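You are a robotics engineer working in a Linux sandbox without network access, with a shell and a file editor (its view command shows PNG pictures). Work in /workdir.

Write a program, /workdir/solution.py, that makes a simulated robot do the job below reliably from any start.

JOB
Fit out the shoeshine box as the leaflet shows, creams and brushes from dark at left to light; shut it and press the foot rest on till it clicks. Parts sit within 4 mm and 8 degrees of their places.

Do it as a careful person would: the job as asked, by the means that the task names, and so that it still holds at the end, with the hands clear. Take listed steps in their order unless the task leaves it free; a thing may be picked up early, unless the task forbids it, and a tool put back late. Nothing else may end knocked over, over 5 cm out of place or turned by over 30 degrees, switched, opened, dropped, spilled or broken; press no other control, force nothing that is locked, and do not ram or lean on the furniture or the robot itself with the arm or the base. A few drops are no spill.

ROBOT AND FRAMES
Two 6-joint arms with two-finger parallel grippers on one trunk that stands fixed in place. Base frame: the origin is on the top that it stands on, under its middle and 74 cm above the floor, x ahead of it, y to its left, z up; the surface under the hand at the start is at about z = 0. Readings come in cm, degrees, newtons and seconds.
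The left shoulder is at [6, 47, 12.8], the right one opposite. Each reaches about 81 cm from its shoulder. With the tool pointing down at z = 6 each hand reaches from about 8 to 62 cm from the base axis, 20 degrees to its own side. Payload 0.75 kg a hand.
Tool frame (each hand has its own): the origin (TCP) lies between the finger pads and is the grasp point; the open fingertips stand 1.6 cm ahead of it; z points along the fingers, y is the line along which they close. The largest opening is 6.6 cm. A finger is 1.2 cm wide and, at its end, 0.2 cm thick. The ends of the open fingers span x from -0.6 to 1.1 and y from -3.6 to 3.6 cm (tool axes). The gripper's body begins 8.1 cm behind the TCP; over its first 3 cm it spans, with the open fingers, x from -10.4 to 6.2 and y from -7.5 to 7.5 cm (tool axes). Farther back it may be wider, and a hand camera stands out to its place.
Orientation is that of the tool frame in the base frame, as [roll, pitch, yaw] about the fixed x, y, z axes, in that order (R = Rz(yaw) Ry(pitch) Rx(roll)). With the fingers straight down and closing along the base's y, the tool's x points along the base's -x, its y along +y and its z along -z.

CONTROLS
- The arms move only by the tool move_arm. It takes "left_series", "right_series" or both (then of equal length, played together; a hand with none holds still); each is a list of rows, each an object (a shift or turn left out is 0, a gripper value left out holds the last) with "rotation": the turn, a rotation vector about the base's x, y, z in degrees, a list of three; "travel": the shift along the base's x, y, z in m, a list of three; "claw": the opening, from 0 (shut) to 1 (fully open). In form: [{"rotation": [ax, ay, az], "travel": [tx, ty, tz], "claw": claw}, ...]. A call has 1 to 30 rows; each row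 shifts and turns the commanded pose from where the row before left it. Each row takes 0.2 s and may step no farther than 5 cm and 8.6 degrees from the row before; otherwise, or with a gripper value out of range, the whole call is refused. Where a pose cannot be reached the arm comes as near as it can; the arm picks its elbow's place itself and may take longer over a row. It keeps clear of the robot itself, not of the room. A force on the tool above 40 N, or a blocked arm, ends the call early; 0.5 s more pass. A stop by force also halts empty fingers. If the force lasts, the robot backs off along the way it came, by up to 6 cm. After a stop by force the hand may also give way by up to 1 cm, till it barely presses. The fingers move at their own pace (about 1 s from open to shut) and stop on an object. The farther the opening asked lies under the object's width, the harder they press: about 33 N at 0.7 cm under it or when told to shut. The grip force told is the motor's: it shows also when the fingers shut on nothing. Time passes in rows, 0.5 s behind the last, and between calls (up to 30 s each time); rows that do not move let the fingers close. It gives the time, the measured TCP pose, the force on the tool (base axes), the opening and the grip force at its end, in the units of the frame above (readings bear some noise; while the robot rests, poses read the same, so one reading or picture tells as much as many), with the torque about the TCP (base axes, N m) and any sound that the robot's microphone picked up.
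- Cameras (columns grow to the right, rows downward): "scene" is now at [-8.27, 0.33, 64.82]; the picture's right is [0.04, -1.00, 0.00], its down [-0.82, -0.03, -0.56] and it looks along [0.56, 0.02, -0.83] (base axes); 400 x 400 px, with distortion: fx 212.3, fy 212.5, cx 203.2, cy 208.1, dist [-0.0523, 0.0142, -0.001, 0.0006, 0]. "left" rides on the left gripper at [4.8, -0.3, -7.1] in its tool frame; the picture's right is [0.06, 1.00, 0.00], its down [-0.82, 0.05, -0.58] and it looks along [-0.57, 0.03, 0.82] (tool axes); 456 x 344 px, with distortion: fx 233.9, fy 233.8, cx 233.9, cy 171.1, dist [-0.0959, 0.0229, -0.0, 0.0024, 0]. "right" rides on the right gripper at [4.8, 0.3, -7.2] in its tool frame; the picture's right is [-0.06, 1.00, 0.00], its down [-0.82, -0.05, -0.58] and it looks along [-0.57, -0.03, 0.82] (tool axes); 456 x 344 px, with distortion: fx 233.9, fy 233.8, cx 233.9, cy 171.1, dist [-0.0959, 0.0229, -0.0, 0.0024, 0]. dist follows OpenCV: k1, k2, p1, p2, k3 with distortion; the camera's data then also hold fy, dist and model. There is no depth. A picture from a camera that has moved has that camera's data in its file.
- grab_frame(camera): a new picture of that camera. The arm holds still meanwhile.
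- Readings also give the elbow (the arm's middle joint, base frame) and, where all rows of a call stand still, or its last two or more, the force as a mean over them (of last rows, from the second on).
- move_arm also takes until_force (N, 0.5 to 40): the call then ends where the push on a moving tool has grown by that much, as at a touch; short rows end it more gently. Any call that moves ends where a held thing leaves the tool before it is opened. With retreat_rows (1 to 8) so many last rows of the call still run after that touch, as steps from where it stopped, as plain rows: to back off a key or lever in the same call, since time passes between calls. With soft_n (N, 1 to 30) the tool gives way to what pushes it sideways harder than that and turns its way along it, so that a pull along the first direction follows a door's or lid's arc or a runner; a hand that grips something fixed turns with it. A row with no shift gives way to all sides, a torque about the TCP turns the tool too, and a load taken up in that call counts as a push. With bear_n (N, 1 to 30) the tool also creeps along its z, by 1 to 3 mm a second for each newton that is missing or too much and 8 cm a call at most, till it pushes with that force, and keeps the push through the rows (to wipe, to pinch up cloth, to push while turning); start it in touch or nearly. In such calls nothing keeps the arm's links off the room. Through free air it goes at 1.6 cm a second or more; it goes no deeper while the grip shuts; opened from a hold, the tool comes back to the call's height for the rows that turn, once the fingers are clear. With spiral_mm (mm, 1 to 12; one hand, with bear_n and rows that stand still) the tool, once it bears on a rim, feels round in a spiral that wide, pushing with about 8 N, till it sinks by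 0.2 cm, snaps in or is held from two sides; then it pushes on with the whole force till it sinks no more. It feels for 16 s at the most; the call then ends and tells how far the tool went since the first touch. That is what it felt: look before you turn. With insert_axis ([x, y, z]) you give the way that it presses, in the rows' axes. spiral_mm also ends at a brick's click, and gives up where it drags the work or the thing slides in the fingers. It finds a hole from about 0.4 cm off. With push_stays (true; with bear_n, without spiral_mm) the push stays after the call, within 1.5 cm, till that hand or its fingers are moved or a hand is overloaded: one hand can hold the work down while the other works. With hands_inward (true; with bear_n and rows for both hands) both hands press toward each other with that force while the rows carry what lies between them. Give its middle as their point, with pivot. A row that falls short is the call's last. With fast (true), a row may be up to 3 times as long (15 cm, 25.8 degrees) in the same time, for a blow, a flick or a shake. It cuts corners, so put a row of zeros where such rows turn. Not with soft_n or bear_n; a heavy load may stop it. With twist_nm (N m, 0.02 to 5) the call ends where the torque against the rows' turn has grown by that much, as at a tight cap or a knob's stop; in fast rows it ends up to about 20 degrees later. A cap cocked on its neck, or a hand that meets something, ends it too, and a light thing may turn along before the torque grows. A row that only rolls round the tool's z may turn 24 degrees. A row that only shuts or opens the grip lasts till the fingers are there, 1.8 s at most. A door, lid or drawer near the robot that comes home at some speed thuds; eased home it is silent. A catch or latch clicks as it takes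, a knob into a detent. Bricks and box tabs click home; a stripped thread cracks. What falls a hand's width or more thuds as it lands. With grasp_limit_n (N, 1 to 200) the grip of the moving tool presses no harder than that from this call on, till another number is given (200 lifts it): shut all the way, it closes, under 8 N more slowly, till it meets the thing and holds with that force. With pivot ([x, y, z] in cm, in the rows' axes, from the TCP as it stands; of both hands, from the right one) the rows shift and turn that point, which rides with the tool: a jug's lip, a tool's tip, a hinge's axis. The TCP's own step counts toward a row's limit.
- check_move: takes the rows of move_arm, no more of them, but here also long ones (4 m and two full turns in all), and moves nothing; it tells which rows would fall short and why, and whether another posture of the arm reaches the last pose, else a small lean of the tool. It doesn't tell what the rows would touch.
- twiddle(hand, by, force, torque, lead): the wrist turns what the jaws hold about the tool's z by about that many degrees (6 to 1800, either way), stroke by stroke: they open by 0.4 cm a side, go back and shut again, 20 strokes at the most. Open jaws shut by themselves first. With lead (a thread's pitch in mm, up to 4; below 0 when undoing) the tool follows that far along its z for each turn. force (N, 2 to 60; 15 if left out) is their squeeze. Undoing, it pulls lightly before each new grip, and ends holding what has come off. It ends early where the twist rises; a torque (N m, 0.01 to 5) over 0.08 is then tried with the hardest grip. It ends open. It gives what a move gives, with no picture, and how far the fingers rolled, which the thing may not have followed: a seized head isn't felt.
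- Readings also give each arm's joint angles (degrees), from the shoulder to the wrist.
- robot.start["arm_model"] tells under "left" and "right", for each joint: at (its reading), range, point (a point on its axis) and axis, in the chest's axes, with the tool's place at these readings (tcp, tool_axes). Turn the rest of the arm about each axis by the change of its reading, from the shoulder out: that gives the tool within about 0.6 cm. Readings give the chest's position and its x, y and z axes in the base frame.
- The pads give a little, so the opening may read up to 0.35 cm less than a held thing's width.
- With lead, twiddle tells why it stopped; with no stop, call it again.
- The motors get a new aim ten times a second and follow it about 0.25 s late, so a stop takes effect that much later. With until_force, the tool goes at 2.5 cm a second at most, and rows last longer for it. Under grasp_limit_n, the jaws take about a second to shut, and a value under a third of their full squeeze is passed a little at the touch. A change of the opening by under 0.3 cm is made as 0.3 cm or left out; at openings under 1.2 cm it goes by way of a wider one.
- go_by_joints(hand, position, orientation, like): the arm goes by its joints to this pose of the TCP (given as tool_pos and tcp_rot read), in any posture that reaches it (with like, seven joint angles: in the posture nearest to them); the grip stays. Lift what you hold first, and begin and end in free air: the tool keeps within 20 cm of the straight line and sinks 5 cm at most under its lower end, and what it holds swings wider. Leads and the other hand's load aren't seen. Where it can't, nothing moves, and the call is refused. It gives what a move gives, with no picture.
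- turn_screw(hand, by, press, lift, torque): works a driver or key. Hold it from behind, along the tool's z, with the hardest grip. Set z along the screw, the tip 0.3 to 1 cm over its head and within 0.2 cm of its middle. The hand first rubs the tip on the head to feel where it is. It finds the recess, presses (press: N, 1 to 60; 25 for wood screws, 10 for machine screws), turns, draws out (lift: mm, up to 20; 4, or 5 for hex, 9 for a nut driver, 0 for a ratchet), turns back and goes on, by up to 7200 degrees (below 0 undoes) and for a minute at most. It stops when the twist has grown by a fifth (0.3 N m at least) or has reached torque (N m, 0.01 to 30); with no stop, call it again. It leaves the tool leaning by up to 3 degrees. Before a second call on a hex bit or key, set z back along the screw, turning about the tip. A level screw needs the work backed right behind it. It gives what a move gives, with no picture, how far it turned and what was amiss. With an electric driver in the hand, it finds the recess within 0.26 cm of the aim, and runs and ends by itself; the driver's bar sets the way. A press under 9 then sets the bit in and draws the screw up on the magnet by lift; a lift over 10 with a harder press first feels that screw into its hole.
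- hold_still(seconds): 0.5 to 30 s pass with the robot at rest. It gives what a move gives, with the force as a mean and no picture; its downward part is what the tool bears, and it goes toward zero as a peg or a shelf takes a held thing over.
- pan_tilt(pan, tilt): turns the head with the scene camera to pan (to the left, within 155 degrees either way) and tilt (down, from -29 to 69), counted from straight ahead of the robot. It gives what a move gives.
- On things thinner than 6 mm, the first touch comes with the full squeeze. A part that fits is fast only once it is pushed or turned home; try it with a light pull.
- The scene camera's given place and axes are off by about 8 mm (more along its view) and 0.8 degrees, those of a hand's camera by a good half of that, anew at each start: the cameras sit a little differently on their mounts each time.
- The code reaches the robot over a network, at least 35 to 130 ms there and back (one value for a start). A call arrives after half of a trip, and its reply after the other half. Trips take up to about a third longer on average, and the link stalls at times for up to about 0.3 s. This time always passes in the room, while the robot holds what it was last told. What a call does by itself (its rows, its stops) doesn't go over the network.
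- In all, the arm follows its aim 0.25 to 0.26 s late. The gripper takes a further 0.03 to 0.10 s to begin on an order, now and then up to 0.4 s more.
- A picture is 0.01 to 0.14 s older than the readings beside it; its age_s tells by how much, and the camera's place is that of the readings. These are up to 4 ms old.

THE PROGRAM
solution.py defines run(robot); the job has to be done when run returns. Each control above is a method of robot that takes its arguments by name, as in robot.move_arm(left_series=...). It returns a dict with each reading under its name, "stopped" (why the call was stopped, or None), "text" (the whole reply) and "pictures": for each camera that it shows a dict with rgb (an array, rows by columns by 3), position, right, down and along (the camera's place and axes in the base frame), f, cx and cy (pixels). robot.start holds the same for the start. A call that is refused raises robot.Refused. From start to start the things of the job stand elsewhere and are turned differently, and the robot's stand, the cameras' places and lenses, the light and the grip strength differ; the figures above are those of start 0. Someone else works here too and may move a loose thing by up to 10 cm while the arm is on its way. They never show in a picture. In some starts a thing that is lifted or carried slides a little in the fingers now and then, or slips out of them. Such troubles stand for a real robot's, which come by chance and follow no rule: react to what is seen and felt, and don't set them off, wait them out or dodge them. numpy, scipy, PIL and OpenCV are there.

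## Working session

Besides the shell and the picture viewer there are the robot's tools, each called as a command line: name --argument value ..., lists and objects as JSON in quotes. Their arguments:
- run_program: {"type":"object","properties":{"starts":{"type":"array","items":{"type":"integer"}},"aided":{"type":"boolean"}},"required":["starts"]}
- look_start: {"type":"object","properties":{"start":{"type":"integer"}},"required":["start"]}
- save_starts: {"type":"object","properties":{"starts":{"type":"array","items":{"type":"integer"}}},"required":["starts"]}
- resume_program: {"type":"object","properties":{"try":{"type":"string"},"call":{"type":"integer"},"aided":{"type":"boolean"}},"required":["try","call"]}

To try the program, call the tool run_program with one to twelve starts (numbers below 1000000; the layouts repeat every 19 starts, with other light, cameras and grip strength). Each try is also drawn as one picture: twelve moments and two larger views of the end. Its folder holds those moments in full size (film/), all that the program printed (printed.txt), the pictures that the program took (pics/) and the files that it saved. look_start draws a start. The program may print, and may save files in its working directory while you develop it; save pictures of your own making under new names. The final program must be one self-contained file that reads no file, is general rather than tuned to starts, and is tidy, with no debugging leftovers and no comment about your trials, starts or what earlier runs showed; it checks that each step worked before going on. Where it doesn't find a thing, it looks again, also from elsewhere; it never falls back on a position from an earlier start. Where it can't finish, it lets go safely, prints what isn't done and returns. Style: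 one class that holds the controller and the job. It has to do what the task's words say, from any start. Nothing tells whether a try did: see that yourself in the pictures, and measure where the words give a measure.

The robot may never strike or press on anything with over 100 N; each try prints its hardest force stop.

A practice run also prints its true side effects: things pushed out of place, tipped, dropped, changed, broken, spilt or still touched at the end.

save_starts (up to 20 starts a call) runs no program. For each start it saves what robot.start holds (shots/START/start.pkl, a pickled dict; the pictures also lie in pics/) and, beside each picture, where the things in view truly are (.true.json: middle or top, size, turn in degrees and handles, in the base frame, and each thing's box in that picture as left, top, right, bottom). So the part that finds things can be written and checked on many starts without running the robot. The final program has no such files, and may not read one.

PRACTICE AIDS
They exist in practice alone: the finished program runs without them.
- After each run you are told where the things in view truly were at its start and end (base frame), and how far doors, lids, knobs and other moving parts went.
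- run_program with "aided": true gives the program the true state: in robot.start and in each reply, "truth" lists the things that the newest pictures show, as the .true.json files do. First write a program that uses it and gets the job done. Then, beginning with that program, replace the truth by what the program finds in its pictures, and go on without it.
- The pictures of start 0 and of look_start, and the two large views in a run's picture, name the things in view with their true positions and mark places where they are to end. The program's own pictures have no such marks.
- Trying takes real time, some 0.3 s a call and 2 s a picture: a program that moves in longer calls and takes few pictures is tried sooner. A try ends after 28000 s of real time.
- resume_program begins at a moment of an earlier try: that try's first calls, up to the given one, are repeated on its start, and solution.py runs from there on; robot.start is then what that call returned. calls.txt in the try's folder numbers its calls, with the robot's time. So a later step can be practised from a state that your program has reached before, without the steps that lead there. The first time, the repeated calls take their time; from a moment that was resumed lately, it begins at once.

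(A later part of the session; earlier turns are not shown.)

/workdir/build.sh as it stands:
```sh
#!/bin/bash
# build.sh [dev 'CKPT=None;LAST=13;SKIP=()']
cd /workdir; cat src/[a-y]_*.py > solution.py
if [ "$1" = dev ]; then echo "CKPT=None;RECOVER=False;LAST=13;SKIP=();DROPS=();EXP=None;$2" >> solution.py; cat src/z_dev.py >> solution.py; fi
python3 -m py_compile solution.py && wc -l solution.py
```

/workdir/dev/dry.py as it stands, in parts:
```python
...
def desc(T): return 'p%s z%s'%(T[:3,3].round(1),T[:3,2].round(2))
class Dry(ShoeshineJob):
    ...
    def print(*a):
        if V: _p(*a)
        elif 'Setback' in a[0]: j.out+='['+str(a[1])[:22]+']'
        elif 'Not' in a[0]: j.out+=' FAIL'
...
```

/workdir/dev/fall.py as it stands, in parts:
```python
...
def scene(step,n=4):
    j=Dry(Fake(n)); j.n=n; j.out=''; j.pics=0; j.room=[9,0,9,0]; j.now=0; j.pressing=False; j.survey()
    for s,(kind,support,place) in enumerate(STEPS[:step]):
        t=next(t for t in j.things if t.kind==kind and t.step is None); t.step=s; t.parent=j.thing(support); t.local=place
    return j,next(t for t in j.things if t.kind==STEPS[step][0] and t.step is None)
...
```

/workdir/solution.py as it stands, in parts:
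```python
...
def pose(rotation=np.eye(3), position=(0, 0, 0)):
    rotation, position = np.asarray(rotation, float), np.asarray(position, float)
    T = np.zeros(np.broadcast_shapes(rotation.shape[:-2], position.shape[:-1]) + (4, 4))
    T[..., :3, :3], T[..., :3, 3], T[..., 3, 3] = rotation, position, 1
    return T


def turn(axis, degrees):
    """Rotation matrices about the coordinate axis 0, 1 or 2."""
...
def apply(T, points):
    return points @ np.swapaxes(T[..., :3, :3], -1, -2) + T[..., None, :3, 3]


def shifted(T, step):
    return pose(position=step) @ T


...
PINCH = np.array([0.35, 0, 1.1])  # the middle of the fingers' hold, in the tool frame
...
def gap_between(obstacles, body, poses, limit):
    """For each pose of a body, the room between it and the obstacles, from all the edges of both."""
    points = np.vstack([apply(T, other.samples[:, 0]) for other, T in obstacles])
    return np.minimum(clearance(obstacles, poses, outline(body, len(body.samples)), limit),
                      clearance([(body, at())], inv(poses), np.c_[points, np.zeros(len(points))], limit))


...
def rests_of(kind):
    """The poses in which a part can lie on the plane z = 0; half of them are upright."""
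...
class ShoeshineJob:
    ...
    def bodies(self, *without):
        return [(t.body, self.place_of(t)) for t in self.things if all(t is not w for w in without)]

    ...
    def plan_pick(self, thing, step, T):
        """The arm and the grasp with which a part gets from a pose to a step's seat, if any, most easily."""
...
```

run_program --starts '[137,118,99,80]' --aided true

```text
start 137: the program ran to its end; ended at 455 s after 183 calls; force stops 0; side effects: none; picture: runs/053_start137/film.png
truly, at the start (base frame, cm): long divider middle [63.0, -1.0, 2.9], turned 90.0 degrees; short divider middle [39.0, 21.0, 2.9], turned 90.0 degrees; short divider middle [39.0, 26.0, 2.9], turned 90.0 degrees; short divider middle [39.0, 31.0, 2.9], turned 90.0 degrees; black shoe cream middle [49.0, 30.5, 3.5], turned 90.0 degrees; brown shoe cream middle [49.0, 38.5, 3.5], turned 90.0 degrees; white shoe cream middle [49.0, 22.5, 3.5], turned 90.0 degrees; black shine brush middle [63.2, 37.5, 2.6], turned 90.0 degrees; cream shine brush middle [56.0, 37.5, 2.6], turned 90.0 degrees; round dauber middle [56.5, 21.0, 5.5], turned 90.0 degrees; round dauber middle [56.5, 27.0, 5.5], turned 90.0 degrees; shoe horn middle [39.0, 39.0, 6.2], turned 90.0 degrees; shoeshine lid middle [50.5, -29.8, 3.7], turned 180.0 degrees; foot rest middle [63.3, 23.1, 2.3], turned 90.0 degrees; shoeshine box middle [47.0, -0.2, 4.6], turned 90.0 degrees; shoeshine box leaflet middle [18.6, 9.5, 13.3], turned 91.0 degrees
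truly, at the end (base frame, cm): long divider middle [63.0, -1.0, 2.9], turned 90.0 degrees; short divider middle [38.9, 21.0, 2.9], turned 90.0 degrees; short divider middle [39.0, 26.0, 2.9], turned 90.0 degrees; short divider middle [39.0, 31.0, 2.9], turned 90.0 degrees; black shoe cream middle [49.0, 30.5, 3.5], turned 90.0 degrees; brown shoe cream middle [49.0, 38.5, 3.5], turned 90.0 degrees; white shoe cream middle [49.1, 22.5, 3.5], turned 88.0 degrees; black shine brush middle [63.2, 37.5, 2.6], turned 90.0 degrees; cream shine brush middle [56.0, 37.5, 2.6], turned 90.0 degrees; round dauber middle [56.5, 21.0, 5.5], turned 90.0 degrees; round dauber middle [56.5, 27.0, 5.5], turned 90.0 degrees; shoe horn middle [47.0, -15.4, 7.0], turned 89.0 degrees; shoeshine lid middle [50.5, -29.8, 3.7], turned 180.0 degrees; foot rest middle [63.3, 23.1, 2.3], turned 90.0 degrees; yellow t-shirt middle [32.6, -56.4, 3.2], its own corners (two of the hem, then the upper outer ends) [[41.4, -55.6, 0.2], [34.1, -56.9, 0.1], [28.1, -46.6, 0.1], [38.5, -64.0, 0.1]], the middle of its top edge [23.9, -54.1, 0.2], 22% lying open
Setback: the fingers missed the shoe horn
Setback: the fingers missed the shoe horn
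Setback: the fingers missed the shoe horn
Not done: the long divider is not in its place.
Not done: the short divider is not in its place.
Not done: the short divider is not in its place.
Not done: the short divider is not in its place.
Not done: the black cream is not in its place.
Not done: the brown cream is not in its place.
Not done: the white cream is not in its place.
Not done: the black brush is not in its place.
Not done: the cream brush is not in its place.
Not done: the lid is not in its place.
Not done: the foot rest is not in its place.
Not done: the dauber is not in its place.
Not done: the dauber is not in its place.

start 118: the program ran to its end; ended at 92 s after 39 calls; force stops 0; side effects: shine horn is still touched; picture: runs/053_start118/film.png
truly, at the start (base frame, cm): long divider middle [63.0, -1.0, 2.9], turned 90.0 degrees; short divider middle [39.0, 21.0, 2.9], turned 90.0 degrees; short divider middle [39.0, 26.0, 2.9], turned 90.0 degrees; short divider middle [39.0, 31.0, 2.9], turned 90.0 degrees; black shoe cream middle [49.0, 30.5, 3.5], turned 90.0 degrees; brown shoe cream middle [49.0, 38.5, 3.5], turned 90.0 degrees; white shoe cream middle [49.0, 22.5, 3.5], turned 90.0 degrees; black shine brush middle [63.2, 37.5, 2.6], turned 90.0 degrees; cream shine brush middle [56.0, 37.5, 2.6], turned 90.0 degrees; round dauber middle [56.5, 21.0, 5.5], turned 90.0 degrees; round dauber middle [56.5, 27.0, 5.5], turned 90.0 degrees; shoe horn middle [39.0, 39.0, 6.2], turned 90.0 degrees; shoeshine lid middle [50.5, -29.8, 3.7], turned 180.0 degrees; foot rest middle [63.3, 23.1, 2.3], turned 90.0 degrees; shoeshine box middle [47.0, -0.2, 4.6], turned 90.0 degrees; shoeshine box leaflet middle [18.6,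 9.5, 13.3], turned 91.0 degrees
truly, at the end (base frame, cm): long divider middle [63.0, -1.0, 2.9], turned 90.0 degrees; short divider middle [39.0, 21.0, 2.9], turned 90.0 degrees; short divider middle [39.0, 26.0, 2.9], turned 90.0 degrees; short divider middle [39.0, 31.0, 2.9], turned 90.0 degrees; black shoe cream middle [49.0, 30.5, 3.5], turned 90.0 degrees; brown shoe cream middle [49.0, 38.5, 3.5], turned 90.0 degrees; white shoe cream middle [49.0, 22.5, 3.5], turned 90.0 degrees; black shine brush middle [63.2, 37.5, 2.6], turned 90.0 degrees; cream shine brush middle [56.0, 37.5, 2.6], turned 90.0 degrees; round dauber middle [56.5, 21.0, 5.5], turned 90.0 degrees; round dauber middle [56.5, 27.0, 5.5], turned 90.0 degrees; shoe horn middle [38.8, 39.0, 14.3], turned 90.0 degrees; shoeshine lid middle [50.5, -29.8, 3.7], turned 180.0 degrees; foot rest middle [63.3, 23.1, 2.3], turned 90.0 degrees; shoeshine box leaflet middle [18.6, 9.5, 13.3], turned 91.0 degrees; blue work board middle [50.5, 4.0, 1.6], turned 90.0 degrees
.py", line 1967, in carry
    self.travel(arm, solve(arm, target @ inv(arm.held.local)))
    ~~~~~~~~~~~^^^^^^^^^^^^^^^^^^^^^^^^^^^^^^^^^^^^^^^^^^^^^^^
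  File "solution.py", line 1786, in travel
    raise RuntimeError(f"no free way for the {arm.name} arm")
RuntimeError: no free way for the left arm

start 99: the program ran to its end; ended at 233 s after 105 calls; force stops 0; side effects: none; picture: runs/053_start99/film.png
truly, at the start (base frame, cm): long divider middle [63.0, -1.0, 2.9], turned 90.0 degrees; short divider middle [39.0, 21.0, 2.9], turned 90.0 degrees; short divider middle [39.0, 26.0, 2.9], turned 90.0 degrees; short divider middle [39.0, 31.0, 2.9], turned 90.0 degrees; black shoe cream middle [49.0, 30.5, 3.5], turned 90.0 degrees; brown shoe cream middle [49.0, 38.5, 3.5], turned 90.0 degrees; white shoe cream middle [49.0, 22.5, 3.5], turned 90.0 degrees; black shine brush middle [63.2, 37.5, 2.6], turned 90.0 degrees; cream shine brush middle [56.0, 37.5, 2.6], turned 90.0 degrees; round dauber middle [56.5, 21.0, 5.5], turned 90.0 degrees; round dauber middle [56.5, 27.0, 5.5], turned 90.0 degrees; shoe horn middle [39.0, 39.0, 6.2], turned 90.0 degrees; shoeshine lid middle [50.5, -29.8, 3.7], turned 180.0 degrees; foot rest middle [63.3, 23.1, 2.3], turned 90.0 degrees; shoeshine box middle [47.0, -0.2, 4.6], turned 90.0 degrees; shoeshine box leaflet middle [18.6, 9.5, 13.3], turned 91.0 degrees
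truly, at the end (base frame, cm): long divider middle [63.0, -1.0, 2.9], turned 90.0 degrees; short divider middle [39.0, 21.0, 2.9], turned 90.0 degrees; short divider middle [39.0, 26.0, 2.9], turned 90.0 degrees; short divider middle [39.0, 31.0, 2.9], turned 90.0 degrees; black shoe cream middle [49.0, 30.5, 3.5], turned 90.0 degrees; brown shoe cream middle [49.0, 38.5, 3.5], turned 90.0 degrees; white shoe cream middle [49.2, 22.5, 3.5], turned 91.0 degrees; black shine brush middle [63.2, 37.5, 2.6], turned 90.0 degrees; cream shine brush middle [56.0, 37.5, 2.6], turned 90.0 degrees; round dauber middle [56.5, 21.0, 5.5], turned 90.0 degrees; round dauber middle [56.5, 27.0, 5.5], turned 90.0 degrees; shoe horn middle [47.1, -15.2, 7.0], turned 90.0 degrees; shoeshine lid middle [50.5, -29.8, 3.7], turned 180.0 degrees; foot rest middle [63.3, 23.1, 2.3], turned 90.0 degrees; yellow t-shirt middle [32.6, -56.4, 3.2], its own corners (two of the hem, then the upper outer ends) [[41.4, -55.6, 0.2], [34.1, -56.9, 0.1], [28.1, -46.6, 0.1], [38.5, -64.0, 0.1]], the middle of its top edge [23.9, -54.1, 0.2], 22% lying open
Not done: the long divider is not in its place.
Not done: the short divider is not in its place.
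Not done: the short divider is not in its place.
Not done: the short divider is not in its place.
Not done: the black cream is not in its place.
Not done: the brown cream is not in its place.
Not done: the white cream is not in its place.
Not done: the black brush is not in its place.
Not done: the cream brush is not in its place.
Not done: the lid is not in its place.
Not done: the foot rest is not in its place.
Not done: the dauber is not in its place.
Not done: the dauber is not in its place.

start 80: the program ran to its end; ended at 489 s after 143 calls; force stops 0; side effects: none; picture: runs/053_start80/film.png
truly, at the start (base frame, cm): long divider middle [63.0, -1.0, 2.9], turned 90.0 degrees; short divider middle [39.0, 21.0, 2.9], turned 90.0 degrees; short divider middle [39.0, 26.0, 2.9], turned 90.0 degrees; short divider middle [39.0, 31.0, 2.9], turned 90.0 degrees; black shoe cream middle [49.0, 30.5, 3.5], turned 90.0 degrees; brown shoe cream middle [49.0, 38.5, 3.5], turned 90.0 degrees; white shoe cream middle [49.0, 22.5, 3.5], turned 90.0 degrees; black shine brush middle [63.2, 37.5, 2.6], turned 90.0 degrees; cream shine brush middle [56.0, 37.5, 2.6], turned 90.0 degrees; round dauber middle [56.5, 21.0, 5.5], turned 90.0 degrees; round dauber middle [56.5, 27.0, 5.5], turned 90.0 degrees; shoe horn middle [39.0, 39.0, 6.2], turned 90.0 degrees; shoeshine lid middle [50.5, -29.8, 3.7], turned 180.0 degrees; foot rest middle [63.3, 23.1, 2.3], turned 90.0 degrees; shoeshine box middle [47.0, -0.2, 4.6], turned 90.0 degrees; shoeshine box leaflet middle [18.6, 9.5, 13.3], turned 91.0 degrees
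truly, at the end (base frame, cm): long divider middle [63.0, -1.0, 2.9], turned 90.0 degrees; short divider middle [39.0, 21.0, 2.9], turned 90.0 degrees; short divider middle [39.0, 26.0, 2.9], turned 90.0 degrees; short divider middle [39.0, 31.0, 2.9], turned 90.0 degrees; black shoe cream middle [49.0, 30.5, 3.5], turned 90.0 degrees; brown shoe cream middle [49.0, 38.5, 3.5], turned 90.0 degrees; white shoe cream middle [49.0, 22.5, 3.5], turned 90.0 degrees; black shine brush middle [63.2, 37.5, 2.6], turned 90.0 degrees; cream shine brush middle [56.0, 37.5, 2.6], turned 90.0 degrees; round dauber middle [56.5, 21.0, 5.5], turned 90.0 degrees; round dauber middle [56.5, 27.0, 5.5], turned 90.0 degrees; shoe horn middle [40.8, 18.0, 1.1], turned -94.0 degrees; shoeshine lid middle [50.5, -29.8, 3.7], turned 180.0 degrees; foot rest middle [63.3, 23.1, 2.3], turned 90.0 degrees; yellow t-shirt middle [32.6, -56.4, 3.2], its own corners (two of the hem, then the upper outer ends) [[41.4, -55.6, 0.2], [34.1, -56.9, 0.1], [28.1, -46.6, 0.1], [38.5, -64.0, 0.1]], the middle of its top edge [23.9, -54.1, 0.2], 22% lying open
Setback: no way to get the shoe horn to its place
Setback: no way to get the shoe horn to its place
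Setback: no way to get the shoe horn to its place
Setback: no way to get the shoe horn to its place
Setback: no way to get the shoe horn to its place
Setback: no way to get the shoe horn to its place
Setback: no way to get the shoe horn to its place
Setback: no way to get the shoe horn to its place
Setback: no way to get the shoe horn to its place
Not done: the long divider is not in its place.
Not done: the short divider is not in its place.
Not done: the short divider is not in its place.
Not done: the short divider is not in its place.
Not done: the black cream is not in its place.
Not done: the brown cream is not in its place.
Not done: the white cream is not in its place.
Not done: the black brush is not in its place.
Not done: the cream brush is not in its place.
Not done: the lid is not in its place.
Not done: the foot rest is not in its place.
Not done: the dauber is not in its place.
Not done: the dauber is not in its place.
Not done: the shoe horn is not in its place.
```

```bash
cd /workdir && for s in 137 99 80; do echo == $s; sed -n '/PREFER/,$p' runs/053_start$s/dev.txt | grep -v "look\|hint\|wiggle\|glide\|   at \|anchor" | cut -c1-190 | head -44; done
```

```text
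== 137
PREFER [(0, -0.65, 4.5), (0, 0.65, 4.5)]
RECOVER 49
 adopt 60 right shoe horn [ 45.6  23.9   1.1 -21.5 -98.9 139.7] together sc66 c[44.1 19.1  2.8] tilt 72 TRUE [([44.0, 19.8, 2.8], 72)]
STEP 13 shoe horn call 60 clock 160.2 cpu 35
 plan left 11.26 p[43.7 18.4  4.9] z[ 0.17  0.16 -0.97] cam[-0.2 -1.  -0.2] [ -43.   28.   86.   15.   66. -125.]
    before [43.36 18.15  5.28] side [ 1.  1.  1. -1. -1.  1.]
    nudged 69 by [0.15 0.1  0.04] tcp [43.49 18.37  5.18] side [ 1.    1.    0.7  -1.   -0.78  1.  ] F [-0.7, -0.2, 0.5]
  shut 70 left 0.0
## Setback: the fingers missed the shoe horn
RECOVER 71
 forget 73 shoe horn [ 45.4  23.7   1.4 -20.9 -97.1 140.6]
 adopt 81 left shoe horn [  45.8   24.     1.1  -20.2 -103.3  145.5] together sc42 c[44.8 19.1  2.8] tilt 72 TRUE [([44.6, 19.7, 2.8], 71)]
STEP 13 shoe horn call 81 clock 213.5 cpu 49
 plan left 11.02 p[44.3 18.3  4.9] z[ 0.2   0.17 -0.96] cam[-0.1 -1.  -0.2] [ -43.   29.   85.   17.   65. -133.]
  shut 89 left 0.0
## Setback: the fingers missed the shoe horn
RECOVER 90
 forget 92 shoe horn [  45.7   23.8    1.3  -18.9 -100.2  146.3]
 adopt 103 left shoe horn [  45.8   24.     1.    -0.2  103.  -143.2] together sc56 c[46.  19.1  2.7] tilt 71 TRUE [([45.8, 19.6, 2.8], 71)]
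STEP 13 shoe horn call 103 clock 274.3 cpu 61
 plan left 11.13 p[46.  18.2  4.9] z[ 0.02  0.2  -0.98] cam[ 0.1 -1.  -0.2] [ -40.   37.   71.   10.   79. -135.]
  shut 112 left 0.0
## Setback: the fingers missed the shoe horn
RECOVER 113
 forget 115 shoe horn [  45.8   23.9    1.2   -0.   101.6 -144.9]
 adopt 125 left shoe horn [  45.4   26.2    1.1   -8.6  123.2 -123.1] together sc160 c[46.1 21.   1.1] tilt 90 TRUE [([45.8, 21.6, 1.1], 90)]
STEP 13 shoe horn call 125 clock 335.3 cpu 72
 plan left 15.65 p[46.5 17.9  2.9] z[-0.01  0.17 -0.98] cam[ 0.1 -1.  -0.2] [ -39.   39.   69.    8.   78. -134.]
    before [46.63 17.6   3.14] side [ 1.  1.  1.  1. -1. -1.]
    nudged 133 by [-0.  -0.  -0.6] tcp [46.6  17.6   2.71] side [ 1.  1.  1.  1. -1. -1.] F [-0.7, -1.2, 7.0]
  shut 134 left 2.15
 holds 134 left width 2.15 miss [-0.04  0.07 -0.33 -0.76  0.02 -4.72]
 way 2.05 p[-0.  -1.4  8.5] z[-0.    0.98 -0.21] cam[0.  0.2 1. ] -> p[-0.5 -0.  10.2] z[ 0.17  0.   -0.98] cam[1.  0.  0.2] at [ 45.  -1.   9. -40. -11. 154.]
  wide 145 right white cream q0.83 leap 0.2 [-0.21  0.34  0.    0.01 -0.01 -0.01]
 plan right 2.05 p[41.  -1.4 18.4] z[ 0.32  0.12 -0.94] cam[-0.9  0.4 -0.3] [ 57.  35.  49. -12.  80.  77.]
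  shut 153 right 0.3
 holds 153 right width 0.3 miss [ 0.2   0.06 -0.03 -0.19  0.1   0.03]
 put right [0. 0. 0. 0. 0. 0.] p[ 46.3 -15.9  11.8] z[ 0.17 -0.   -0.99] cam[ 1.  -0.   0.2] [  40.   27.   74.   -7.   72. -138.]
    nudge 169 [-0.01  0.04  3.77 -0.19  0.09 -0.11] F [1.7, 2.3, 1.4] 0.28
  felt True h 0.12 box [47.12 -1.04 -0.37]
  sits True 0.11 [ 0.03 -0.   -0.01  0.37 -0.03  0.64]
## Not done: the long divider is not in its place.
## Not done: the short divider is not in its place.
## Not done: the short divider is not in its place.
== 99
PREFER [(0, -0.65, 4.5), (0, 0.65, 4.5)]
RECOVER 45
 adopt 56 left shoe horn [ 47.   23.7   2.6  60.7 -73.1  21.5] together sc73 c[43.9 19.5  2.2] tilt 94 TRUE [([43.7, 20.1, 2.2], 94)]
STEP 13 shoe horn call 56 clock 137.1 cpu 33
 plan left 7.54 p[44.2 19.2  3.7] z[-0.28  0.16 -0.95] cam[ 0.5  0.8 -0. ] [-35.  43.  63.  -2.  93.  87.]
  shut 64 left 0.28
 holds 64 left width 0.28 miss [ 0.04  0.16  0.33  6.68 -3.96  1.51]
 way 0.49 p[1.5 0.  5.2] z[-1.   -0.    0.09] cam[-0.1  0.  -1. ] -> p[-0.8  0.   8.9] z[ 0.87  0.   -0.5 ] cam[-0.5  0.  -0.9] at [ 50.   1.  11.   6. -22.  71.]
 plan right 0.49 p[47.4 -2.7 19.6] z[ 0.36  0.91 -0.18] cam[ 0.1 -0.2 -1. ] [  37.   23.   97.  117.   35. -137.]
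    before [47.65 -2.82 19.62] side [ 1.  1. -1.  1. -1.  1.]
    nudged 75 by [ 0.03  0.15 -0.09] tcp [47.67 -2.63 19.57] side [ 1.    1.   -1.    1.   -1.    0.38] F [-4.2, -3.0, 0.9]
  shut 76 right 0.28
 holds 76 right width 0.28 miss [ 0.07 -0.    0.01  0.12  0.03 -0.25]
 put right [0. 0. 0. 0. 0. 0.] p[ 46.3 -15.9  10.7] z[ 0.87 -0.01 -0.5 ] cam[-0.5 -0.  -0.9] [ 54.  19. 110. -84.  45. 116.]
    nudge 91 [-0.06 -0.13  3.97  0.14  0.19 -0.44] F [0.5, -0.3, 1.7] 0.28
  felt True h 0.14 box [47.07 -1.04 -0.31]
  sits True 0.24 [ 0.02  0.03 -0.05 -0.61  0.4   0.36]
## Not done: the long divider is not in its place.
## Not done: the short divider is not in its place.
## Not done: the short divider is not in its place.
## Not done: the short divider is not in its place.
## Not done: the black cream is not in its place.
## Not done: the brown cream is not in its place.
## Not done: the white cream is not in its place.
## Not done: the black brush is not in its place.
## Not done: the cream brush is not in its place.
## Not done: the lid is not in its place.
## Not done: the foot rest is not in its place.
## Not done: the dauber is not in its place.
## Not done: the dauber is not in its place.
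END 105 233.4 38
== 80
PREFER [(0, -0.65, 6.5), (0, 0.65, 6.5)]
RECOVER 39
 adopt 50 left shoe horn [ 46.1  17.    1.1 -71.1 -66.4  66.4] together sc102 c[40.9 17.3  1.1] tilt 90 TRUE [([40.8, 18.0, 1.1], 90)]
STEP 13 shoe horn call 50 clock 125.1 cpu 31
## Setback: no way to get the shoe horn to its place
RECOVER 50
 forget 51 shoe horn [ 46.1  17.    1.1 -71.1 -66.4  66.4]
 adopt 62 left shoe horn [ 46.1  16.9   1.1 -71.1 -66.3  66.4] together sc101 c[40.8 17.3  1.1] tilt 90 TRUE [([40.8, 18.0, 1.1], 90)]
STEP 13 shoe horn call 62 clock 167.9 cpu 48
## Setback: no way to get the shoe horn to its place
RECOVER 62
 forget 63 shoe horn [ 46.1  16.9   1.1 -71.1 -66.3  66.4]
 adopt 74 left shoe horn [ 46.1  17.    1.1 -70.9 -66.7  66.7] together sc85 c[40.8 17.3  1.1] tilt 90 TRUE [([40.8, 18.0, 1.1], 90)]
STEP 13 shoe horn call 74 clock 209.1 cpu 63
## Setback: no way to get the shoe horn to its place
RECOVER 74
 forget 75 shoe horn [ 46.1  17.    1.1 -70.9 -66.7  66.7]
 adopt 85 left shoe horn [ 46.   17.    1.1 -71.  -66.5  66.5] together sc74 c[40.8 17.4  1.1] tilt 90 TRUE [([40.8, 18.0, 1.1], 90)]
STEP 13 shoe horn call 85 clock 250.0 cpu 80
## Setback: no way to get the shoe horn to its place
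RECOVER 85
 forget 86 shoe horn [ 46.   17.    1.1 -71.  -66.5  66.5]
 adopt 94 left shoe horn [ 46.1  17.1   1.1 -70.9 -66.7  66.7] together sc82 c[40.9 17.4  1.1] tilt 90 TRUE [([40.8, 18.0, 1.1], 90)]
STEP 13 shoe horn call 94 clock 286.7 cpu 91
## Setback: no way to get the shoe horn to its place
RECOVER 94
 forget 95 shoe horn [ 46.1  17.1   1.1 -70.9 -66.7  66.7]
 adopt 104 left shoe horn [ 46.1  17.1   1.1 -71.1 -66.3  66.3] together sc137 c[40.9 17.4  1.1] tilt 90 TRUE [([40.8, 18.0, 1.1], 90)]
STEP 13 shoe horn call 104 clock 326.0 cpu 102
## Setback: no way to get the shoe horn to its place
RECOVER 104
 forget 105 shoe horn [ 46.1  17.1   1.1 -71.1 -66.3  66.3]
 adopt 117 left shoe horn [ 46.1  17.1   1.1 -71.  -66.6  66.6] together sc103 c[40.9 17.5  1.1] tilt 90 TRUE [([40.8, 18.0, 1.1], 90)]
STEP 13 shoe horn call 117 clock 372.2 cpu 118
## Setback: no way to get the shoe horn to its place
RECOVER 117
 forget 118 shoe horn [ 46.1  17.1   1.1 -71.  -66.6  66.6]
 adopt 133 left shoe horn [ 46.1  17.2   1.1 -70.8 -66.9  66.9] together sc97 c[40.9 17.5  1.1] tilt 90 TRUE [([40.8, 18.0, 1.1], 90)]
STEP 13 shoe horn call 133 clock 439.7 cpu 147
## Setback: no way to get the shoe horn to its place
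RECOVER 133
 forget 134 shoe horn [ 46.1  17.2   1.1 -70.8 -66.9  66.9]
 adopt 142 left shoe horn [ 46.2  17.1   1.1 -71.  -66.5  66.5] together sc73 c[40.9 17.5  1.1] tilt 90 TRUE [([40.8, 18.0, 1.1], 90)]
STEP 13 shoe horn call 142 clock 478.9 cpu 158
```

```bash
cd /workdir && cat > dev/h2.py <<'EOF'
__name__='x'
exec(open('/workdir/dev/fall.py').read())
j,t=scene(13)
R=[R for R in rests_of('shoe horn') if abs(R[2,1])>.9][0]; a=np.degrees(np.arctan2(R[1,2],R[0,2]))
for c,yaw in (((40.8,18.0),176),((40.6,17.1),213)):
    T=pose(turn(2,yaw-a))@R; T=shifted(T,np.array([*c,1.1])-apply(T,t.body.centre)[0]); p=j.plan_pick(t,13,T)
    print(c,yaw,'gap %.2f'%gap_between(j.bodies(t)[2:],t.body,T[None],3)[0],'way %.1f'%p.cost,apply(p.grip,PINCH)[0].round(1),desc(T@p.tool))
EOF
python3 dev/h2.py; ./build.sh; awk 'length>120' solution.py | wc -l; diff dev/clean_v3.py solution.py; cp solution.py dev/clean_v4.py; (python3 dev/dry.py 0 2 4 > /tmp/a.txt 2>&1 & JIT=0.5 python3 dev/dry.py 3 7 11 > /tmp/b.txt 2>&1; wait); cat /tmp/a.txt /tmp/b.txt
```

```text
(40.8, 18.0) 176 gap 0.13 way 9.5 [0.  0.6 6.5] p[39.2 18.1  2.9] z[-0.  0. -1.]
(40.6, 17.1) 213 gap 0.10 way 11.5 [0.  0.6 0.8] p[44.7 19.8  2.8] z[-0.54 -0.35 -0.77]
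2392 solution.py
0
933c933,934
<                               pinch(0, 5.1, [2.3], [1.85], 1.4, depth=0.4), pinch(2, 2.1, (0, 2), [1.05], FALLEN)],
---
>                               pinch(0, 5.1, [2.3], [1.85], 1.4, depth=0.4),
>                               pinch(2, 2.1, (0, 2), [1.05], FALLEN, (-1.1, 0, 1.1))],
936c937,939
<     "shoe horn": handling(1, [pinch(1, 0.4, [0], (3.5, 5, 6.5, 8, 9.2)), pinch(0, 3, (-0.65, 0.65), [2], FALLEN)],
---
>     "shoe horn": handling(1, [pinch(1, 0.4, [0], (3.5, 5, 6.5, 8, 9.2)), pinch(0, 3, (-0.65, 0.65), [2], FALLEN),
>                               *(pinch(0, width, (-0.65, 0.65), [z], FALLEN + 1)
>                                 for z, width in ((0.8, 3), (4.5, 2.8), (6.5, 2.45), (8.5, 2.1)))],
0  0:RL(5.2) 1:LRLR(8.0) 2:L(0.2) 3:LR(5.6 d1.5) 4:LRLR(8.5) 5:L(0.7) 6:L(0.8) 7:LR(4.6 d0.7) 8:L(1.4 d0.7) 9:RR(0.0) 10:L(2.1) 11:L(0.2) 12:L(0.2) 13:LR(3.9) | arm 2.7@2 palm 1.2@3 t 784 pics 182 cpu 62
2  0:RL(5.2) 1:L(1.3 d1.5) 2:L(0.0) 3:L(1.0 d1.5) 4:LRLR(8.5) 5:L(0.3) 6:L(0.8) 7:LR(4.6 d0.7) 8:L(1.4 d0.7) 9:RR(0.0) 10:L(2.1) 11:L(0.2) 12:L(0.2) 13:LR(3.9) | arm 1.7@1 palm 1.3@10 t 674 pics 166 cpu 33
4  0:RL(5.2) 1:LRLR(8.0) 2:L(0.2) 3:LR(5.6 d1.5) 4:LRLR(8.5) 5:L(0.7) 6:L(0.8) 7:LR(4.7 d0.7) 8:L(1.4 d0.7) 9:RR(0.0) 10:L(2.1) 11:L(0.2) 12:L(0.2) 13:LR(3.9) | arm 2.9@2 palm 1.2@3 t 784 pics 182 cpu 37
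3  0:RL(6.7) 1:LRLR(8.0) 2:L(0.6 d1.5) 3:LR(5.3 d1.5) 4:LRLR(8.5) 5:L(0.9) 6:L(0.8) 7:LR(4.3 d0.7) 8:L(1.5 d0.7) 9:RR(0.0) 10:L(1.7) 11:L(0.2) 12:L(0.2) 13:LR!w2(3.9) | arm 2.0@5 palm 1.2@0 t 787 pics 182 cpu 63
7  0:RL(5.2) 1:LRLR(8.0) 2:L(0.1) 3:LR(7.8 d1.5) 4:LRLR(8.5) 5:L(1.1) 6:L(0.8) 7:LR(4.6 d0.7) 8:L(1.5 d0.7) 9:RR(0.0) 10:L(2.7) 11:L(0.2) 12:L(0.2) 13:LR!w2(3.8) | arm 1.7@5 palm 1.3@10 t 774 pics 182 cpu 38
11  0:RL(4.6) 1:LRLR(8.0) 2:L(0.2) 3:LR(5.6 d1.5) 4:LRLR!w2(8.5) 5:L(0.7) 6:L(0.8) 7:LR(5.2 d0.7) 8:L(1.4 d0.7) 9:RR(0.0) 10:L(3.5) 11:L(0.2) 12:L(0.2) 13:LR!w2(4.0) | arm 2.6@2 palm 1.0@3 t 764 pics 182 cpu 37
```

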